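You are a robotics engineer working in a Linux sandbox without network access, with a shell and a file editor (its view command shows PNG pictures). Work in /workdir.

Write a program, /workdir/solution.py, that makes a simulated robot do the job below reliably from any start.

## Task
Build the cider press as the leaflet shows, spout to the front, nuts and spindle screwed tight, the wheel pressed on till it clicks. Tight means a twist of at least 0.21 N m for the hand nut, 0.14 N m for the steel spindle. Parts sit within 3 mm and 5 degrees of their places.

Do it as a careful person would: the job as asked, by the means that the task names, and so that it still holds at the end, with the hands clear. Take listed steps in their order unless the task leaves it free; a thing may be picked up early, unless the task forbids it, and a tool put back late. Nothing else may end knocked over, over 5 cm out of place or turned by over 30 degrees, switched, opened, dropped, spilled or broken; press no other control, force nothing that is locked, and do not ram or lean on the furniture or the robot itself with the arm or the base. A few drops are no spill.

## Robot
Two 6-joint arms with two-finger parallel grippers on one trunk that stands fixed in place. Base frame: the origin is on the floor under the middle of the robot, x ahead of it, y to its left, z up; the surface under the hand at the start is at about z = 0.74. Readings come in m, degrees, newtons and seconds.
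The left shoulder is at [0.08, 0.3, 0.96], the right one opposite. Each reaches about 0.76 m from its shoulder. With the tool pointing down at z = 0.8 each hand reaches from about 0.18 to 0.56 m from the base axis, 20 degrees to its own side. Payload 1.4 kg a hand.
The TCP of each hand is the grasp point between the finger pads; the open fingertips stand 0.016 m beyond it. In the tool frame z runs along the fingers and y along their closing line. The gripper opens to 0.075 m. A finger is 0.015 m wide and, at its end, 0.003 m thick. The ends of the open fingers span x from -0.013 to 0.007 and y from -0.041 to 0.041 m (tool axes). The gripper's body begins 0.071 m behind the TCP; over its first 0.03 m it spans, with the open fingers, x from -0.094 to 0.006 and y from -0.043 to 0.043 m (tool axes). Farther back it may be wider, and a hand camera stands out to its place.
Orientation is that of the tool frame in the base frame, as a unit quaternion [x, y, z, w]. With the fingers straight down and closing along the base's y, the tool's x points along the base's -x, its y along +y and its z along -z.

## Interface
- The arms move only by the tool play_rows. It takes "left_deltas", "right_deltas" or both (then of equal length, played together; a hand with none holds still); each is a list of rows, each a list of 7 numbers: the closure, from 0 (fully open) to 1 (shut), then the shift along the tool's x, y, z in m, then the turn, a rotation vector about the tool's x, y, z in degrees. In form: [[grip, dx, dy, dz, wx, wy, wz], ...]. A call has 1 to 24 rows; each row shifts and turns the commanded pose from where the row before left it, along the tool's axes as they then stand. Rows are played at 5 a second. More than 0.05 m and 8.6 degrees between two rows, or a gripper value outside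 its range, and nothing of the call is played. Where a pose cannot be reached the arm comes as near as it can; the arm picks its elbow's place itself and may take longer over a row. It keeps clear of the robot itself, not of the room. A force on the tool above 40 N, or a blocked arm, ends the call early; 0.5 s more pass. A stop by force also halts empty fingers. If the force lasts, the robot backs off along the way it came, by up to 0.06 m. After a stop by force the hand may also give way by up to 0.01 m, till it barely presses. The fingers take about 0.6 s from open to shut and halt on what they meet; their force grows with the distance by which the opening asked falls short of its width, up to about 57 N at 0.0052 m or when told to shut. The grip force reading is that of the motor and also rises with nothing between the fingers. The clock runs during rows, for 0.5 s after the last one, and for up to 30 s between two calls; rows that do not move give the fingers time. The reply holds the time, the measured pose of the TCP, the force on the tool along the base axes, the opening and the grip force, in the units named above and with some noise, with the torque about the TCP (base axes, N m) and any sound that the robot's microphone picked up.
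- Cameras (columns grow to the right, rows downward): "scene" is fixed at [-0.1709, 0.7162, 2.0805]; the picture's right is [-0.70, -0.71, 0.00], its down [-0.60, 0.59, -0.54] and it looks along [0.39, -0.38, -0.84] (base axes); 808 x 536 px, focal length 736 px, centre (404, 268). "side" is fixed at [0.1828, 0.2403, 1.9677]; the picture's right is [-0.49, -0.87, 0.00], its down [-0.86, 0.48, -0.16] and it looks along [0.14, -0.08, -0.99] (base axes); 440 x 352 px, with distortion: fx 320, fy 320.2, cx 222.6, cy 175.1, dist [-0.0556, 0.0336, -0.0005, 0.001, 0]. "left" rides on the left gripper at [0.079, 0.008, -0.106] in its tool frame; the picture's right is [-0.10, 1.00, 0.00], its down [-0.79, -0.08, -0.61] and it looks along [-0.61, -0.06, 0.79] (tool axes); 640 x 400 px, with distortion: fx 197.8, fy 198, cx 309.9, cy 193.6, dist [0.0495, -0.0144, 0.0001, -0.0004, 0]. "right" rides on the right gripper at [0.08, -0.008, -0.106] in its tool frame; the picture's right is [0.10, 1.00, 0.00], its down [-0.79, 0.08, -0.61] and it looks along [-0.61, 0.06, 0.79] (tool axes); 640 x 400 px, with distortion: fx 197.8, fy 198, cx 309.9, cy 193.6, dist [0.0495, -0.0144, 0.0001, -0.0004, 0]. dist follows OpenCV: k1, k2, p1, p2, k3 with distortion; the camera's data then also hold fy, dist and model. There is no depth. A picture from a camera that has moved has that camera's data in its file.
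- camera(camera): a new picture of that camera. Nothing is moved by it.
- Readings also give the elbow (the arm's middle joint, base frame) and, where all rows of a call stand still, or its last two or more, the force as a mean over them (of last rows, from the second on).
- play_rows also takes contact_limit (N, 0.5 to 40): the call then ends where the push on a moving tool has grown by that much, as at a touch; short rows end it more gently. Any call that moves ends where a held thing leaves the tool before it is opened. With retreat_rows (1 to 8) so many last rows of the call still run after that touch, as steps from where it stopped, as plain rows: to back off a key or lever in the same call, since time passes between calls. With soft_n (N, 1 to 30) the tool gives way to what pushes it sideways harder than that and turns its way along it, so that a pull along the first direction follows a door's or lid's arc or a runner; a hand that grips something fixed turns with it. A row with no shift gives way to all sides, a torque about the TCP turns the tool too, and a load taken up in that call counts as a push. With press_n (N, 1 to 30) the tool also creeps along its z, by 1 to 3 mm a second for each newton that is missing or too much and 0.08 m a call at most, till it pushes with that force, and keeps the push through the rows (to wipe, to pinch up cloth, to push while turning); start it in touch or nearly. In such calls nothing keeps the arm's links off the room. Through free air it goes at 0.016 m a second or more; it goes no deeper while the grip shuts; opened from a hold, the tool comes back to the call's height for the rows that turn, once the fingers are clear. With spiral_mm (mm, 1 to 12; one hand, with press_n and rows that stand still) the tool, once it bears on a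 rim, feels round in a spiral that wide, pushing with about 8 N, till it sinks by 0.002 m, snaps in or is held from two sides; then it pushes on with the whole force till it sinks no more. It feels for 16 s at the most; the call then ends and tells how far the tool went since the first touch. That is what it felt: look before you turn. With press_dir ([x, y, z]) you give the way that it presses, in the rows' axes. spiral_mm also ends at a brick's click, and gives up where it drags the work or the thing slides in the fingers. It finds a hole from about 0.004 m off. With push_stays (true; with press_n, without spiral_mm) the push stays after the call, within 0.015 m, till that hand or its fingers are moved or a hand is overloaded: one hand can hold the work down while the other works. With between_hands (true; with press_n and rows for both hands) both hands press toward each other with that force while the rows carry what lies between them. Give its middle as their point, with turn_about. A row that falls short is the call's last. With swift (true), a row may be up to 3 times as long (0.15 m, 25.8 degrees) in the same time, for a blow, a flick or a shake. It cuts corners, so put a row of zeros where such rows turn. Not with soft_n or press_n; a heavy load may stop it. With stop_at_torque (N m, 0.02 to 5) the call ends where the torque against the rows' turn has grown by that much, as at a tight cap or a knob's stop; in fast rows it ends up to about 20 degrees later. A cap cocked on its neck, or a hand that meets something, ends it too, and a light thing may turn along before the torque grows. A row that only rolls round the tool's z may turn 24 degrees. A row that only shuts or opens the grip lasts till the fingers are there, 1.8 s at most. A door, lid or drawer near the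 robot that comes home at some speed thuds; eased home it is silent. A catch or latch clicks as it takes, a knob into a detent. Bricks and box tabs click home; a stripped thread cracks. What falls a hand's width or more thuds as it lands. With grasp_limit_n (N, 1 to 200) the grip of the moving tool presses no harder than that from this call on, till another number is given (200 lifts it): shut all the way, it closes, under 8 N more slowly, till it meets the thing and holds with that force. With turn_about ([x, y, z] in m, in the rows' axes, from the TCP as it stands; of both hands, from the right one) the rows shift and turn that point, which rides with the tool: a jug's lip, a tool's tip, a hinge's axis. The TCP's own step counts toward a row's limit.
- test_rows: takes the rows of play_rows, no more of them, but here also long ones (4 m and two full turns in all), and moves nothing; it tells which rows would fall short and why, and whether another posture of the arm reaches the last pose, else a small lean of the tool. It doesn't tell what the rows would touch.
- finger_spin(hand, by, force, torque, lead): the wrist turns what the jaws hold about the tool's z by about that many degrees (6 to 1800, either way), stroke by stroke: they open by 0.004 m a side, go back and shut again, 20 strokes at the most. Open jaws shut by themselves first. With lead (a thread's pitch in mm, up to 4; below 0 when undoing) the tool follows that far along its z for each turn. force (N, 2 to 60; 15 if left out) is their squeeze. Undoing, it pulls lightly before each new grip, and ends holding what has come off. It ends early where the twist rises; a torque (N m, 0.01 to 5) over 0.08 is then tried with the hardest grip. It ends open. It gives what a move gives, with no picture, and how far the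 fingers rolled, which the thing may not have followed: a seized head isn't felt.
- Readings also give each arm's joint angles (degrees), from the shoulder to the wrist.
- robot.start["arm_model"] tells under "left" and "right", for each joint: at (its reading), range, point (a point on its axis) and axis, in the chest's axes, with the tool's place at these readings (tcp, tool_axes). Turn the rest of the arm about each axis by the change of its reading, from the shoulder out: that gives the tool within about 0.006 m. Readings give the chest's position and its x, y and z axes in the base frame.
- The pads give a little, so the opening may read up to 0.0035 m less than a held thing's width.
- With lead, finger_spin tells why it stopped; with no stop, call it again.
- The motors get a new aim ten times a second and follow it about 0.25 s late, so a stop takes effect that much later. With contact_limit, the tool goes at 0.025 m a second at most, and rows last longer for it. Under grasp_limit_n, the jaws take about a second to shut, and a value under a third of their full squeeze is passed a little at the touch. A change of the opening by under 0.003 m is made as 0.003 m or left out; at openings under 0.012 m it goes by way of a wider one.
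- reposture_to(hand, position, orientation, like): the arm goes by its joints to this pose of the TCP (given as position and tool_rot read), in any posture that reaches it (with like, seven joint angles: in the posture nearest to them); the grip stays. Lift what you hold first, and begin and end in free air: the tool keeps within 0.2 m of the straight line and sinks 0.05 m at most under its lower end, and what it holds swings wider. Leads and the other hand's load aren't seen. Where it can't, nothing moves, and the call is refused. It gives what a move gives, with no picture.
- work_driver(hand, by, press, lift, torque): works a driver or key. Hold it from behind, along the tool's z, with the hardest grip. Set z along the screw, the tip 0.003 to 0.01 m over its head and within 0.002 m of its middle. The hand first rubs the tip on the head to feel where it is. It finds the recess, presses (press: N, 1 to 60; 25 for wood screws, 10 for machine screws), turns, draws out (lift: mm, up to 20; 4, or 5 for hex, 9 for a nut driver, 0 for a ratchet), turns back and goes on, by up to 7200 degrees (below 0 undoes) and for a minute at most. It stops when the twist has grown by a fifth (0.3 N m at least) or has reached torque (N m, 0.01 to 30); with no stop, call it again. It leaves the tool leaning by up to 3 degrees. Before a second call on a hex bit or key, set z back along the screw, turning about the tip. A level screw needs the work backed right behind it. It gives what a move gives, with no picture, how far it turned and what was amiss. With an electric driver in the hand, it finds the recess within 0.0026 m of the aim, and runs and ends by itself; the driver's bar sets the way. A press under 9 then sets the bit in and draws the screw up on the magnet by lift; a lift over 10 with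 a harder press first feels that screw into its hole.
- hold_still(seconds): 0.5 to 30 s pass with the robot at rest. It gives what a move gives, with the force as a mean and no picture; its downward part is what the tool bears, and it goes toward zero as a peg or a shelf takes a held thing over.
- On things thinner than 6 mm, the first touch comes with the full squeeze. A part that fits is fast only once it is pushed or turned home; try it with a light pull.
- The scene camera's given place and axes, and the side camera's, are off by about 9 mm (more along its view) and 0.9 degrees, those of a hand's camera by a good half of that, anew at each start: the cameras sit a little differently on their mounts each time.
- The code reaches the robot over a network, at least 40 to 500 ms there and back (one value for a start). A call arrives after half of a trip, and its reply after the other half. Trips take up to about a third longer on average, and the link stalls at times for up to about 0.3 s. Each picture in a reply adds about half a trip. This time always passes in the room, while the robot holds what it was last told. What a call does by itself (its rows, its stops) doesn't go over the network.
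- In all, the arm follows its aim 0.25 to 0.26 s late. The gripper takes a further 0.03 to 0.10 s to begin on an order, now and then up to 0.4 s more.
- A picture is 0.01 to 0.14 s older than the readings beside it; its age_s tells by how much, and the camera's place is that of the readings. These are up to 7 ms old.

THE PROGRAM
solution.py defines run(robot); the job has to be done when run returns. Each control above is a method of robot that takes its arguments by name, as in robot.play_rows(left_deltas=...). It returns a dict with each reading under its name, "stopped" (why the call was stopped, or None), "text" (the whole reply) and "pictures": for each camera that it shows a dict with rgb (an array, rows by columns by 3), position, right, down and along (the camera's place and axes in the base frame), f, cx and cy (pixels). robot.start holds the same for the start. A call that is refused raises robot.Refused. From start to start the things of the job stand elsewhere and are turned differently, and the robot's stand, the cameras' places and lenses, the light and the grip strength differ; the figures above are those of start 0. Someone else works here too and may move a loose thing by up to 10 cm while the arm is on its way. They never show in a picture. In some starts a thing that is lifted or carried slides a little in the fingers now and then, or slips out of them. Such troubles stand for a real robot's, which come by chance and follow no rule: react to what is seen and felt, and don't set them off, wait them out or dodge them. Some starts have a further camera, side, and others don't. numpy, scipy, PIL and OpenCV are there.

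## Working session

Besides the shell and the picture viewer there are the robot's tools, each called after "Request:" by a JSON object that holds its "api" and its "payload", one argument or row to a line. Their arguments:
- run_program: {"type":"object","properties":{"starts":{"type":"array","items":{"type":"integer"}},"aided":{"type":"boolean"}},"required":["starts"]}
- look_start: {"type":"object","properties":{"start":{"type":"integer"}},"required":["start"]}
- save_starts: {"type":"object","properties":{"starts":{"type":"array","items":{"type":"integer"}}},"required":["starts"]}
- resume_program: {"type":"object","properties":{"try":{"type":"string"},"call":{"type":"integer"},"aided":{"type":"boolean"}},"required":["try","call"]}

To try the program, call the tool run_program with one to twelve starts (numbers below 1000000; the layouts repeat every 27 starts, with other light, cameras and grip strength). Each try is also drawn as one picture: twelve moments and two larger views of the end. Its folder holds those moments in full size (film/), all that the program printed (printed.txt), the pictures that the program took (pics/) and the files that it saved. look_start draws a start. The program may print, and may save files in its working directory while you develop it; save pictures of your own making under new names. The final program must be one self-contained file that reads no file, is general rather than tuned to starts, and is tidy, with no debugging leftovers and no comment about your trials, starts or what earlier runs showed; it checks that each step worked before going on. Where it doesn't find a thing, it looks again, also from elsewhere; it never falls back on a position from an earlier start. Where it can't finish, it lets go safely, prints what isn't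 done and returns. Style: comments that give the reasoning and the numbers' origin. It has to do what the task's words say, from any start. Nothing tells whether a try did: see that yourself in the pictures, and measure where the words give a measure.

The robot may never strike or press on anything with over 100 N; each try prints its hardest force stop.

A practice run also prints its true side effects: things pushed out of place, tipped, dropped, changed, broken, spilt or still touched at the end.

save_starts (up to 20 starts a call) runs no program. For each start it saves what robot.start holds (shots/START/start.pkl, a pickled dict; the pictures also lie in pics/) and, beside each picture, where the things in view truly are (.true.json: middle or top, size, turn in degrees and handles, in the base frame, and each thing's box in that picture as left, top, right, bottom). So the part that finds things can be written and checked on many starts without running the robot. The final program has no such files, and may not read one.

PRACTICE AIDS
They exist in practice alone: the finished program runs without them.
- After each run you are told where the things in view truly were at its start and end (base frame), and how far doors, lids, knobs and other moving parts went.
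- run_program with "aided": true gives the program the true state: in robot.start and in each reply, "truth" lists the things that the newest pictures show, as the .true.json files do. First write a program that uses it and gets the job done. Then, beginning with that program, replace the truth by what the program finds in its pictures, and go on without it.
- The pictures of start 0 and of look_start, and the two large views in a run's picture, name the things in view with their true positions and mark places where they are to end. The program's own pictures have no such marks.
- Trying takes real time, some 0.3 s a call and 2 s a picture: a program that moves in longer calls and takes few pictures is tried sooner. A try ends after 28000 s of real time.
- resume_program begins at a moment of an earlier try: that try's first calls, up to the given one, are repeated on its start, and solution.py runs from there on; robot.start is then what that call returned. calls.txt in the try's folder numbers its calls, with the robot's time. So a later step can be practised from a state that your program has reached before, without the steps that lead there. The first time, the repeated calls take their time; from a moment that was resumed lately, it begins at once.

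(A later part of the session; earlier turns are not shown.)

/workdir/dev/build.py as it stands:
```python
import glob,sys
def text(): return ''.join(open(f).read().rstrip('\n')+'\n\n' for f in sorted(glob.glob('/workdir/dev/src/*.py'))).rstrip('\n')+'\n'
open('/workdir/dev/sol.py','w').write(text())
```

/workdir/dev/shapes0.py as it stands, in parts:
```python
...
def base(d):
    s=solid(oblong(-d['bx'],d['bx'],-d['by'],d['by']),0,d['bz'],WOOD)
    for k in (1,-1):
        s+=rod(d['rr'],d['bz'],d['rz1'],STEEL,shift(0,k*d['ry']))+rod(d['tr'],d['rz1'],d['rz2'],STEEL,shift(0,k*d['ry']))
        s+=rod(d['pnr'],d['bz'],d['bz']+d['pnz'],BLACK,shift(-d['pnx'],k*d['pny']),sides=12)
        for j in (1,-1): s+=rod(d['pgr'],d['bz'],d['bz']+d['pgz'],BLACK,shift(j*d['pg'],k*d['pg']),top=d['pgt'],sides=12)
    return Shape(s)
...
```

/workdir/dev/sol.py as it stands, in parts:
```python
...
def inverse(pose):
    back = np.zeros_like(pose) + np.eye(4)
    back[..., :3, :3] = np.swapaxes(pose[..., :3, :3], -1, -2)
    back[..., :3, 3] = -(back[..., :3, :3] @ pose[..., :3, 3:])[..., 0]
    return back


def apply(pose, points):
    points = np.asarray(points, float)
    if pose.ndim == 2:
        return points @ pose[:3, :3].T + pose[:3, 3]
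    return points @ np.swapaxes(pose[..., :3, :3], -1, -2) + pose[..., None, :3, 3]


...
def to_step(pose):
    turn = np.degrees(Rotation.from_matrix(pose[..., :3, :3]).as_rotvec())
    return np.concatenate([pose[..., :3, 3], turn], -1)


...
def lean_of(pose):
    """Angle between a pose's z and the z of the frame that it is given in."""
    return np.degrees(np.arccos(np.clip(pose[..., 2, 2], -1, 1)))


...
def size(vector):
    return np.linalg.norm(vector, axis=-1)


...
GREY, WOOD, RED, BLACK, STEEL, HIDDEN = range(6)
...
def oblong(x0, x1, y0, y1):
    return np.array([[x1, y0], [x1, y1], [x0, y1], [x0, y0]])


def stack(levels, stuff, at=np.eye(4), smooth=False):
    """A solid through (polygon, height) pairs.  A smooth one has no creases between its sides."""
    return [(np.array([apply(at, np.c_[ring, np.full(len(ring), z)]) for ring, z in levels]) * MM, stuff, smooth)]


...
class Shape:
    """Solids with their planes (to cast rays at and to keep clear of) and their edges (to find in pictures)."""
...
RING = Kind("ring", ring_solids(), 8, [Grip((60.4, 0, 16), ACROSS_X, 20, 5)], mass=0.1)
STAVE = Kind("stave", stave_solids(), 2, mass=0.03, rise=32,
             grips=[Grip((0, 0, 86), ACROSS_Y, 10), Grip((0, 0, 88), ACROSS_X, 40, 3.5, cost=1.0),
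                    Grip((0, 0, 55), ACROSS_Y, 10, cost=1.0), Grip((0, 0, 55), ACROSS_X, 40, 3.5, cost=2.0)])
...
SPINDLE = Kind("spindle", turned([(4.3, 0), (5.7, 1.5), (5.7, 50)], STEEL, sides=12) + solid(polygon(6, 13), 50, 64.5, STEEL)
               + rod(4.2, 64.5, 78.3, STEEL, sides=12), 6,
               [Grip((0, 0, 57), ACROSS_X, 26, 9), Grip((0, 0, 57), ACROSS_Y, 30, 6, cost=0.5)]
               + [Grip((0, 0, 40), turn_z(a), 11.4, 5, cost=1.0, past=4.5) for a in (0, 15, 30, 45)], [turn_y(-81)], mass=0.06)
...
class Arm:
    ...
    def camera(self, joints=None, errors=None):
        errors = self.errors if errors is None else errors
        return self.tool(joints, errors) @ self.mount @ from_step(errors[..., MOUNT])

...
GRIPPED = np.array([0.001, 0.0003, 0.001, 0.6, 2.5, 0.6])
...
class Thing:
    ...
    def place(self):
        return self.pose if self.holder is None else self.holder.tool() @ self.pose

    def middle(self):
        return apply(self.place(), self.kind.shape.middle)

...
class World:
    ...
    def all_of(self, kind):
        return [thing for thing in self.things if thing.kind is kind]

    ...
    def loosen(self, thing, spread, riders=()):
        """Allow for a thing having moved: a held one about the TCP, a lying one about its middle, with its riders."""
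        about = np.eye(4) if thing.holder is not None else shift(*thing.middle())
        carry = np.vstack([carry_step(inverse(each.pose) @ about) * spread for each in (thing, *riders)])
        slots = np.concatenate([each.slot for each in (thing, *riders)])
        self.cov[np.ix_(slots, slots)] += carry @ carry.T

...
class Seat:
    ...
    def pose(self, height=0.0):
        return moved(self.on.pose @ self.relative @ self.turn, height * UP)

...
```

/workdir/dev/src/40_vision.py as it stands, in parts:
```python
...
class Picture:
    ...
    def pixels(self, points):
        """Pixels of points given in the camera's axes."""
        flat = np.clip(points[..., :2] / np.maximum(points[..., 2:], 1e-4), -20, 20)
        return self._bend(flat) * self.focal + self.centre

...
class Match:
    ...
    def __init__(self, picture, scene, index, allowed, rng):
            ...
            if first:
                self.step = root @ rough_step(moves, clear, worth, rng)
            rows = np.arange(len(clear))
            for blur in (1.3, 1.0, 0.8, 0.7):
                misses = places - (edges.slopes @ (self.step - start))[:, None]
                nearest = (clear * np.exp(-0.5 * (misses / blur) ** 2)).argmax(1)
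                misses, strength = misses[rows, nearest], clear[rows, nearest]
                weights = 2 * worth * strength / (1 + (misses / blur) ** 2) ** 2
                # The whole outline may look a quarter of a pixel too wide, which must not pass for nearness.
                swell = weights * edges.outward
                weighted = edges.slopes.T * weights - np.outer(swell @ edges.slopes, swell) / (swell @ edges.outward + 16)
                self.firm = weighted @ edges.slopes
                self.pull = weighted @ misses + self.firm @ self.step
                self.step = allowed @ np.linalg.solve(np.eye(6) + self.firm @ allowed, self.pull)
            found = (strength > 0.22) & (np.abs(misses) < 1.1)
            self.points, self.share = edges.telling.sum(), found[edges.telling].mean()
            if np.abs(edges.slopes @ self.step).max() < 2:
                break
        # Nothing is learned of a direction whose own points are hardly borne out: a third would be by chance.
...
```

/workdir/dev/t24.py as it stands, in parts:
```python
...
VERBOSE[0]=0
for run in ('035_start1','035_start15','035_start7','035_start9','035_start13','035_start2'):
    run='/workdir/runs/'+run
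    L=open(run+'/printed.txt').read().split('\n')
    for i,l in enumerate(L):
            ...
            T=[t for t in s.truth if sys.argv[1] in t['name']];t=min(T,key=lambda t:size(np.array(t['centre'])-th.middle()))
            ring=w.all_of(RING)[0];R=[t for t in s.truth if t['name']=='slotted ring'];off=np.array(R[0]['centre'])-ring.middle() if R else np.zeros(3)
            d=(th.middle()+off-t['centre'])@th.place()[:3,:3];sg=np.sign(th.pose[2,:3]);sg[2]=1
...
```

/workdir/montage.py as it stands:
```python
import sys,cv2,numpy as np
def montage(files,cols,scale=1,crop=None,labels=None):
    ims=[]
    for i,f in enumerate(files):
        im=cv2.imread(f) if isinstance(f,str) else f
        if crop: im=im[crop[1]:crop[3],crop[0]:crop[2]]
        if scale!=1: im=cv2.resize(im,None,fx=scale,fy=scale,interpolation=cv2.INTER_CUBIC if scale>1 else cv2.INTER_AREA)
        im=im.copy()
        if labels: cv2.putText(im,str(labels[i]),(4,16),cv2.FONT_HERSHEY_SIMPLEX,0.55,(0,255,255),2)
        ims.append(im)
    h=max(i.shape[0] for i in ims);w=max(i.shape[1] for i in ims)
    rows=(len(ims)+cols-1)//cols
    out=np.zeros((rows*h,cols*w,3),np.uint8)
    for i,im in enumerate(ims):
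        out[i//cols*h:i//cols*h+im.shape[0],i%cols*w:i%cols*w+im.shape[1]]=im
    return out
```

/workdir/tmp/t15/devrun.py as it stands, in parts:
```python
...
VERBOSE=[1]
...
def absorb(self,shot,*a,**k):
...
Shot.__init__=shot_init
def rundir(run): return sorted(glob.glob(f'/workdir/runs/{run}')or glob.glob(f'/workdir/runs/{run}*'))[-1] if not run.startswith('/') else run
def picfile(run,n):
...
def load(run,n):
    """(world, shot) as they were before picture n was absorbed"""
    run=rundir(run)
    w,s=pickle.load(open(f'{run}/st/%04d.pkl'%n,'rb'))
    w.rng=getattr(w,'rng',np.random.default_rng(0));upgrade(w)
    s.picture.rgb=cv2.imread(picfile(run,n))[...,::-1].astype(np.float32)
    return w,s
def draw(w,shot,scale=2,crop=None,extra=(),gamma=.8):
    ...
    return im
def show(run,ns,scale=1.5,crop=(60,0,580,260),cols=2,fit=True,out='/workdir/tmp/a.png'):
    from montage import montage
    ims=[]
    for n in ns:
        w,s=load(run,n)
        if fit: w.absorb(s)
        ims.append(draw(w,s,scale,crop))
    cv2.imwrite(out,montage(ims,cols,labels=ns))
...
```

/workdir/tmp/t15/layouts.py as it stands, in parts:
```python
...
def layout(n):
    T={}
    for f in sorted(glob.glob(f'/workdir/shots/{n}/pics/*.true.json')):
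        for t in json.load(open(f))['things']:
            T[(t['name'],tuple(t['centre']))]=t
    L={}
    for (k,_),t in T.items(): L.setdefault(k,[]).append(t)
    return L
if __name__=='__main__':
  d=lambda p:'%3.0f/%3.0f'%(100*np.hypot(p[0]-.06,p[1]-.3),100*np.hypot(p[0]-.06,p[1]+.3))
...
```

```bash
cd /workdir/dev; cat > t25.py <<'E'
"""replay all stave carries from the grasp to the last hover picture"""
from devrun import *
from montage import montage
VERBOSE[0]=0
def cases(kind='stave'):
    for run in ('035_start1','035_start15','035_start7','035_start9','035_start13','035_start2'):
        run='/workdir/runs/'+run
        L=open(run+'/printed.txt').read().split('\n')
        for i,l in enumerate(L):
            if l.startswith('    take '+kind):
                j=next((j for j in range(i+1,len(L)) if L[j].startswith(('    hover','While','    direct'))),None)
                if j is None or not L[j].startswith('    hover'): continue
                yield run,l[15:36],[int(x.split()[0][1:]) for x in L[i:j] if x.startswith('  #') and '*' in x]
def replay(run,ns,skip=False):
    w=None
    for n in ns:
        w2,s=load(run,n)
        if w is None: w=w2;p0=s.arm.held.pose.copy()
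        else:
            for a,b in zip(w.arms,w2.arms): a.joints=b.joints;a.width=b.width
            s.arm=w.arms[w2.arms.index(s.arm)]
        th=s.arm.held
        if n==ns[1] and not skip: w.loosen(th,GRIPPED)
        if n==ns[0] and skip: continue
        w.absorb(s)
    return w,s,th,p0
if __name__=='__main__':
    bev,up,skip=float(sys.argv[1]),float(sys.argv[2]),int(sys.argv[3])
    STAVE.shape=Shape(stack([(oblong(b-20,20-b,-h,h),z) for b,h,z in ([(bev,5-bev,up)] if bev else [])+[(0,5,up+bev),(0,5,93.5),(0,3.5,100)]],WOOD))
    ims=[];R_=[];lab=[]
    for run,l,ns in cases():
        w,s,th,p0=replay(run,ns,skip)
        T=[t for t in s.truth if 'stave' in t['name']];mid=apply(th.place(),[0,0,.05]);t=min(T,key=lambda t:size(np.array(t['centre'])-mid))
        ring=w.all_of(RING)[0];R=[t for t in s.truth if t['name']=='slotted ring'];off=np.array(R[0]['centre'])-ring.middle() if R else np.zeros(3)
        d=(mid+off-t['centre'])@th.place()[:3,:3];sg=np.sign(th.pose[2,:3]);sg[2]=1;k=int('grip 1' in l)
        e=to_step(inverse(p0)@th.pose);foot=e[:3]*sg;top=(apply(inverse(p0)@th.pose,[0,0,.086])-[0,0,.086])*sg
        R_.append([foot[k]*1e3,top[k]*1e3,top[2]*1e3,(d*sg)[k]*1e3,d[2]*1e3,lean_of(th.place())-t['tilt'],th.match,k])
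        if len(sys.argv)>4: print(run[-7:],ns[-1],l,np.round(R_[-1],1))
        p=s.picture.pixels(apply(inverse(s.picture.pose)@th.place(),[[0,0,0.0]]))[0].astype(int);y=max(p[1]-35,0);ims.append(draw(w,s,2.5,(p[0]-45,y,p[0]+45,y+70),gamma=.6));lab.append('%d y%d'%(ns[-1],y))
    R_=np.array(R_);print(sys.argv[1:],'foot,grip,z | mid,z,lean,match')
    for k in (0,1): print('  mean',R_[R_[:,-1]==k].mean(0),'sd',R_[R_[:,-1]==k].std(0))
    cv2.imwrite('/workdir/tmp/a.png',montage(ims,6,labels=lab))
E
(python t25.py 0 0 0 & python t25.py 0 0 1; wait; python t25.py 0 2 1 & python t25.py 2 0 1 v; wait) 2>&1
```

```text
['0', '0', '1'] foot,grip,z | mid,z,lean,match
  mean [ 0.48 -0.01 -0.01  1.12  0.48 -0.16  0.92  0.  ] sd [2.93 0.69 0.88 1.96 0.86 1.62 0.07 0.  ]
  mean [ 3.67 -0.14 -0.23  1.71  0.72 -0.91  0.99  1.  ] sd [0.6  0.9  0.16 0.35 0.51 0.53 0.01 0.  ]
['0', '0', '0'] foot,grip,z | mid,z,lean,match
  mean [ 0.98  0.29 -0.04  1.5   0.48 -0.47  0.92  0.  ] sd [2.46 1.02 1.13 1.7  0.98 1.46 0.08 0.  ]
  mean [ 3.57 -0.22 -0.18  1.61  0.74 -0.88  1.    1.  ] sd [0.68 1.27 0.16 0.37 0.51 0.51 0.01 0.  ]
_start1 185 left grip 0 tilt 42 a [0.9 1.1 0.1 0.9 0.5 0.7 0.9 0. ]
_start1 218 right grip 0 tilt 42  [-0.4 -0.4 -0.  -1.4  1.2 -0.6  1.   0. ]
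_start1 252 left grip 0 tilt 27 a [-2.2 -0.2 -0.9  2.1 -0.8  1.6  0.9  0. ]
_start1 283 left grip 0 tilt 33 a [-0.6  0.3  0.1  2.1 -0.3  0.6  1.   0. ]
_start1 313 left grip 0 tilt 24 a [ 0.2  0.2 -0.2  0.6  0.2 -1.   1.   0. ]
_start1 358 left grip 0 tilt 35 a [-0.5 -0.1  0.1  1.3  0.5  0.3  0.7  0. ]
_start1 389 right grip 0 tilt 48  [ 1.5  0.6 -0.9  0.   0.  -0.8  1.   0. ]
_start1 426 right grip 0 tilt 42  [ 0.   0.7 -0.4  0.9  0.5 -0.2  1.   0. ]
start15 208 right grip 1 tilt 48  [ 1.2 -0.1 -0.   1.   1.  -0.5  1.   1. ]
start15 247 right grip 0 tilt 24  [ 1.   0.9  2.1 -1.2  2.6 -0.2  0.9  0. ]
start15 280 left grip 0 tilt 36 a [-2.2 -0.8 -0.2  0.8  0.1  0.4  1.   0. ]
start15 317 right grip 0 tilt 33  [-0.8 -0.1  0.2  0.3  0.9  0.3  1.   0. ]
start15 367 right grip 0 tilt 48  [ 0.9  0.2  0.5 -0.   0.7 -1.3  1.   0. ]
start15 441 left grip 0 tilt 48 a [2.3 0.1 0.8 1.1 0.3 1.4 1.  0. ]
start15 564 right grip 0 tilt 30  [-1.4 -0.2 -0.5  0.3  0.2 -0.6  1.   0. ]
start15 594 right grip 0 tilt 30  [-0.5  0.4  0.1  1.4  0.   0.6  0.9  0. ]
_start7 191 left grip 1 tilt 45 a [ 0.7 -1.1 -0.   0.9  0.5 -0.9  1.   1. ]
_start7 224 right grip 0 tilt 51  [-0.9 -0.5  0.4  0.3  0.4 -0.   0.8  0. ]
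_start7 258 left grip 0 tilt 36 a [-1.7 -0.2 -0.2  1.9  0.   0.9  1.   0. ]
_start9 187 left grip 1 tilt 54 a [ 1.1  0.3  0.   0.8  0.3 -0.8  1.   1. ]
_start9 217 right grip 0 tilt 48  [-1.9  0.1 -0.9  1.6 -0.1  1.4  1.   0. ]
_start9 245 left grip 0 tilt 36 a [-2.2 -0.2 -0.1  1.2  0.3 -0.6  1.   0. ]
start13 216 left grip 1 tilt 45 a [ 2.7  1.1 -0.4  0.5  1.6 -0.1  1.   1. ]
start13 255 left grip 0 tilt 33 a [ 0.1  0.7  0.4 -0.   1.5 -0.1  1.   0. ]
start13 309 left grip 0 tilt 36 a [-1.8  0.  -1.8  1.7  0.1 -2.   1.   0. ]
_start2 196 left grip 1 tilt 48 a [ 0.9 -1.2  0.4  0.2  1.4 -0.9  1.   1. ]
_start2 261 right grip 0 tilt 51  [ 1.2  1.  -0.8  2.1  0.5  0.1  0.7  0. ]
_start2 315 right grip 0 tilt 51  [ 0.1 -1.1  0.   1.2  0.9  0.4  0.9  0. ]
['2', '0', '1', 'v'] foot,grip,z | mid,z,lean,match
  mean [-0.39  0.12 -0.1   0.83  0.44  0.05  0.95  0.  ] sd [1.26 0.54 0.73 0.95 0.66 0.87 0.08 0.  ]
  mean [ 1.3  -0.2  -0.02  0.67  0.97 -0.66  1.    1.  ] sd [0.72 0.87 0.27 0.29 0.53 0.3  0.   0.  ]
['0', '2', '1'] foot,grip,z | mid,z,lean,match
  mean [-0.37  0.11 -0.21  0.82  0.32  0.01  0.95  0.  ] sd [1.55 0.58 0.81 0.94 0.79 1.04 0.06 0.  ]
  mean [ 0.63 -0.22  0.01  0.3   0.92 -0.43  0.99  1.  ] sd [0.88 0.92 0.25 0.23 0.6  0.31 0.01 0.  ]
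```

View /workdir/tmp/a.png

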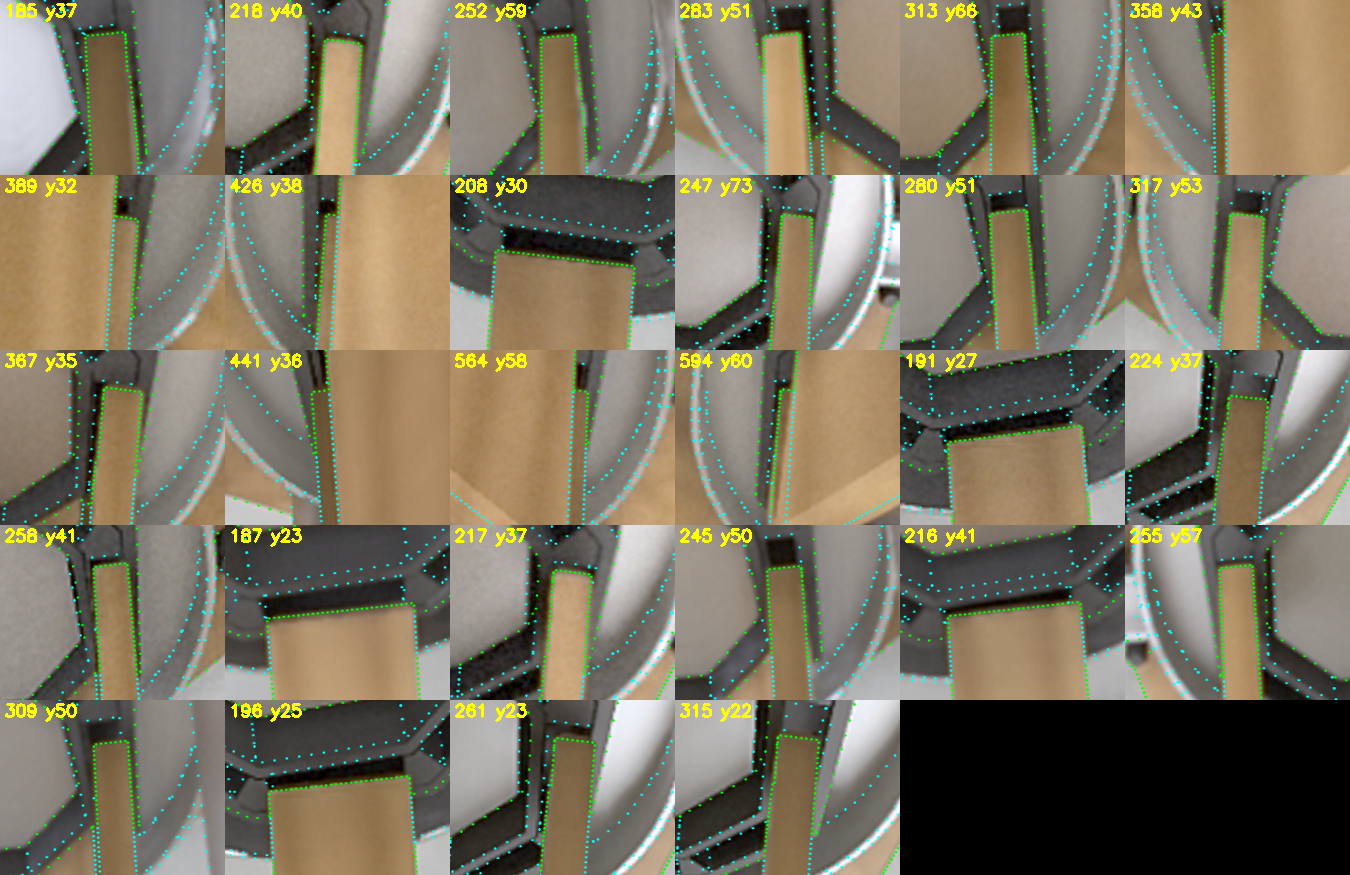

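```bash
cd /workdir/dev; (python t25.py 2.5 0 0 > ../tmp/o1 & python t25.py 2.5 0 1 > ../tmp/o2; wait; cat ../tmp/o1 ../tmp/o2; sed -i 's/(swell @ edges.outward + 16)/(swell @ edges.outward + 6)/; s/may look a quarter of a pixel too wide/may look 0.4 pixels too wide/' src/40_vision.py; python build.py;  python t25.py 2.5 0 0 > ../tmp/o1 & python t25.py 2.5 0 1 > ../tmp/o2; wait; cat ../tmp/o1 ../tmp/o2) 2>&1; cat layouts.py; python - <<'E'
from layouts import layout
for n in (15,25,11,16): print(n,layout(n)['steel spindle'])
E
```

```text
['2.5', '0', '0'] foot,grip,z | mid,z,lean,match
  mean [-0.7   0.01 -0.31  0.6   0.22  0.16  0.94  0.  ] sd [1.67 0.99 0.85 0.96 0.78 1.05 0.11 0.  ]
  mean [ 0.51 -0.29  0.09  0.27  1.03 -0.39  1.    1.  ] sd [0.8  1.24 0.27 0.36 0.56 0.41 0.   0.  ]
['2.5', '0', '1'] foot,grip,z | mid,z,lean,match
  mean [-0.92  0.01 -0.13  0.54  0.41  0.27  0.96  0.  ] sd [1.36 0.62 0.66 0.85 0.6  0.99 0.06 0.  ]
  mean [ 0.71 -0.2   0.01  0.36  0.94 -0.45  1.    1.  ] sd [0.87 0.95 0.27 0.27 0.55 0.25 0.   0.  ]
['2.5', '0', '0'] foot,grip,z | mid,z,lean,match
  mean [-0.54  0.01 -0.4   0.69  0.11  0.06  0.96  0.  ] sd [1.64 1.08 0.86 0.95 0.79 1.08 0.06 0.  ]
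  mean [ 0.64 -0.21  0.08  0.32  0.99 -0.41  1.    1.  ] sd [0.94 1.17 0.25 0.38 0.57 0.32 0.   0.  ]
['2.5', '0', '1'] foot,grip,z | mid,z,lean,match
  mean [-0.76  0.07 -0.22  0.64  0.29  0.19  0.96  0.  ] sd [1.4  0.64 0.72 0.87 0.65 0.93 0.06 0.  ]
  mean [ 0.78 -0.09 -0.02  0.45  0.92 -0.43  1.    1.  ] sd [0.78 0.8  0.24 0.17 0.61 0.24 0.   0.  ]
import json,glob,numpy as np
def layout(n):
    T={}
    for f in sorted(glob.glob(f'/workdir/shots/{n}/pics/*.true.json')):
        for t in json.load(open(f))['things']:
            T[(t['name'],tuple(t['centre']))]=t
    L={}
    for (k,_),t in T.items(): L.setdefault(k,[]).append(t)
    return L
if __name__=='__main__':
  d=lambda p:'%3.0f/%3.0f'%(100*np.hypot(p[0]-.06,p[1]-.3),100*np.hypot(p[0]-.06,p[1]+.3))
  print('n  base xy       base    pan     ring    beam    yaw  hoop    ram     spind   stave(far from L, far from R) yaw nuts')
  for n in range(27):
    L=layout(n);p=np.array(L['juice pan'][0]['centre'][:2])-[0,.0165];b=p+[.105,-.305]
    g=lambda k:d(L[k][0]['centre']) if k in L else '   -   '
    S=np.array([t['centre'] for t in L['oak stave']])
    print('%2d %.3f %.3f'%(n,*b),d(b),d(p),g('slotted ring'),g('cross beam'),'%4.0f'%L['cross beam'][0]['yaw'],g('top hoop'),g('wooden ram'),g('steel spindle'),'%3.0f %3.0f %4.0f'%(100*np.hypot(S[:,0]-.06,S[:,1]-.3).max(),100*np.hypot(S[:,0]-.06,S[:,1]+.3).max(),L['oak stave'][0]['yaw']),len(S),[d(t['centre']) for t in L.get('hand nut',[])],L['juice pan'][0]['yaw'])
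15 [{'name': 'steel spindle', 'centre': [0.438, -0.104, 0.766], 'size': [0.026, 0.03, 0.079], 'yaw': -41.0, 'tilt': 56, 'foot_top_z': [0.727, 0.804], 'box': [257, 141, 276, 150]}]
25 [{'name': 'steel spindle', 'centre': [0.433, -0.342, 0.753], 'size': [0.026, 0.03, 0.079], 'yaw': 75.0, 'tilt': 90, 'foot_top_z': [0.74, 0.766], 'box': [323, 108, 332, 113]}]
11 [{'name': 'steel spindle', 'centre': [0.311, -0.452, 0.749], 'size': [0.026, 0.03, 0.079], 'yaw': -68.0, 'tilt': 75, 'foot_top_z': [0.721, 0.778], 'box': [321, 259, 330, 283]}]
16 [{'name': 'steel spindle', 'centre': [0.349, -0.388, 0.746], 'size': [0.026, 0.03, 0.079], 'yaw': -146.0, 'tilt': 64, 'foot_top_z': [0.717, 0.775], 'box': [338, 168, 353, 180]}]
```

```bash
cd /workdir/dev; python - <<'E'
from devrun import *
from montage import montage
VERBOSE[0]=0
run='/workdir/runs/035_start15'
b=pickle.load(open(run+'/snap/s14.pkl','rb'));sp=b.world.all_of(SPINDLE)[0]
print((inverse(b.base.pose)@sp.pose).round(3),sp.lost)
for t in b.world.things:
    if not t.seated: print(t.kind.name,t.middle().round(3))
best=[]
for f in sorted(glob.glob(run+'/st/*.pkl')):
    n=int(f[-8:-4]);w,s=pickle.load(open(f,'rb'))
    cam=s.arm.camera(s.joints);p=apply(inverse(cam),sp.middle())
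    if p[2]>0 and abs(p[0]/p[2])<1.2 and -0.85<p[1]/p[2]<0.1 and w.all_of(SPINDLE): best.append((size(p),n))
best.sort();ims=[];ns=[n for _,n in best[:60:10]]
for n in ns:
    w,s=load(run,n);w.absorb(s);p=s.picture.pixels(apply(inverse(s.picture.pose),sp.middle()[None]))[0].astype(int);x,y=np.clip(p-[70,50],0,[500,300]);ims.append(draw(w,s,3,(x,y,x+140,y+100)))
cv2.imwrite('/workdir/tmp/a.png',montage(ims,3,labels=ns))
E
```

```text
[[-0.04 -0.41  0.91 -0.11]
 [ 0.05 -0.91 -0.41 -0.14]
 [ 1.    0.03  0.05  0.01]
 [ 0.    0.    0.    1.  ]] False
base [0.49 0.05 0.84]
rack [ 0.36 -0.28  0.76]
wheel [0.4  0.56 0.75]
cup [ 0.36 -0.43  0.77]
spindle [ 0.41 -0.1   0.75]
```

View /workdir/tmp/a.png

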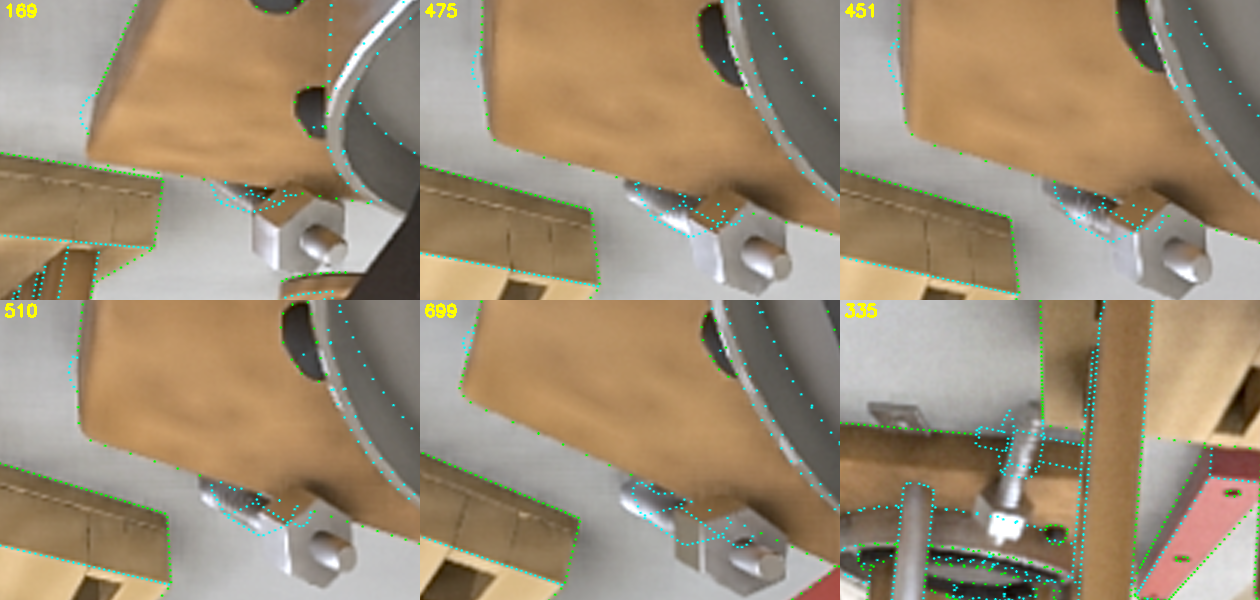

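```bash
cd /workdir; wc -l dev/src/*.py; cat dev/full.py; cat dev/build.py
```

```text
   254 dev/src/10_geometry.py
   114 dev/src/20_robot.py
   104 dev/src/30_parts.py
   258 dev/src/40_vision.py
   254 dev/src/50_arm.py
   231 dev/src/60_world.py
   103 dev/src/65_search.py
   119 dev/src/70_routes.py
    68 dev/src/75_holds.py
   187 dev/src/80_survey.py
   234 dev/src/85_handling.py
   192 dev/src/87_fetching.py
    75 dev/src/88_screwing.py
   115 dev/src/90_building.py
  2308 total
"""Dev harness round the whole job: snapshots after every seat, truth beside the estimates."""
from devrun import *
NAMES={'pan':'juice pan','ring':'slotted ring','stave':'oak stave','hoop':'top hoop','ram':'wooden ram','beam':'cross beam','nut':'hand nut','spindle':'steel spindle'}
def near_truth(b,thing):
    rb=b.arms[0].robot;T=[t for t in (rb.last or {}).get('truth',[]) if t['name']==NAMES.get(thing.kind.name)]
    if not T: return None
    t=min(T,key=lambda t:size(np.array(t['centre'])-thing.middle()));return np.round(np.array(t['centre'])*1e3).astype(int).tolist(),t.get('yaw')
_fit=Builder.fit
def fit(b,seat):
    rb=b.arms[0].robot;k=b.seats.index(seat);print('-- fit',k,seat.kind.name,'call',rb.n,'t',rb.t,flush=True)
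    _fit(b,seat)
    print('++ done',k,seat.kind.name,'fails',seat.failures,'at',mm(to_step(inverse(b.base.pose)@seat.thing.pose)),'truth',near_truth(b,seat.thing));snap(b,'s%02d'%k)
Builder.fit=fit
_recover=Builder.recover
def recover(b):
    snap(b,'t%04d'%b.arms[0].robot.n);_recover(b)
Builder.recover=recover
_take=Handler.take
def take(b,thing,site,hold):
    grips,holds=holds_of(thing.kind);print('    take',thing.kind.name,site.arm.hand,'grip',hold//240,'tilt %.0f'%lean_of(thing.place()@holds[hold]@turn_x(180)),'at',thing.middle().round(3),near_truth(b,thing));_take(b,thing,site,hold)
Handler.take=take
def go_on(b,rb,f=None):
    t=time.time()
    try:
        if f: f(b)
        if not hasattr(b,'seats'):
            b.survey();b.seats=b.plan()
            print('survey',' '.join('%s%s'%(x.kind.name,'?'*bool(x.lost))+str((x.middle()[:2]*1e3).round().astype(int)) for x in b.world.things if x.kind is not STAVE));snap(b,'survey')
        b.build();print('BUILT')
    except Exception: traceback.print_exc(file=sys.stdout)
    try: b.leave()
    except Exception: traceback.print_exc(file=sys.stdout)
    print('RESULT done',sum(s.done for s in getattr(b,'seats',[])),'failures',[(k,s.kind.name,s.failures) for k,s in enumerate(getattr(b,'seats',[])) if s.failures],'time %.0f wait %.0f robot %.0f calls %d'%(time.time()-t,rb.wait,rb.t,rb.n))
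def whole(robot):
    rb=Proxy(robot);go_on(Builder(rb),rb)
def resume(robot,run,name,f=None):
    rb=Proxy(robot);b=restore(rb,run,name);b.world.rng=b.rng;go_on(b,rb,f)
import glob,sys
def text(): return ''.join(open(f).read().rstrip('\n')+'\n\n' for f in sorted(glob.glob('/workdir/dev/src/*.py'))).rstrip('\n')+'\n'
open('/workdir/dev/sol.py','w').write(text())
```

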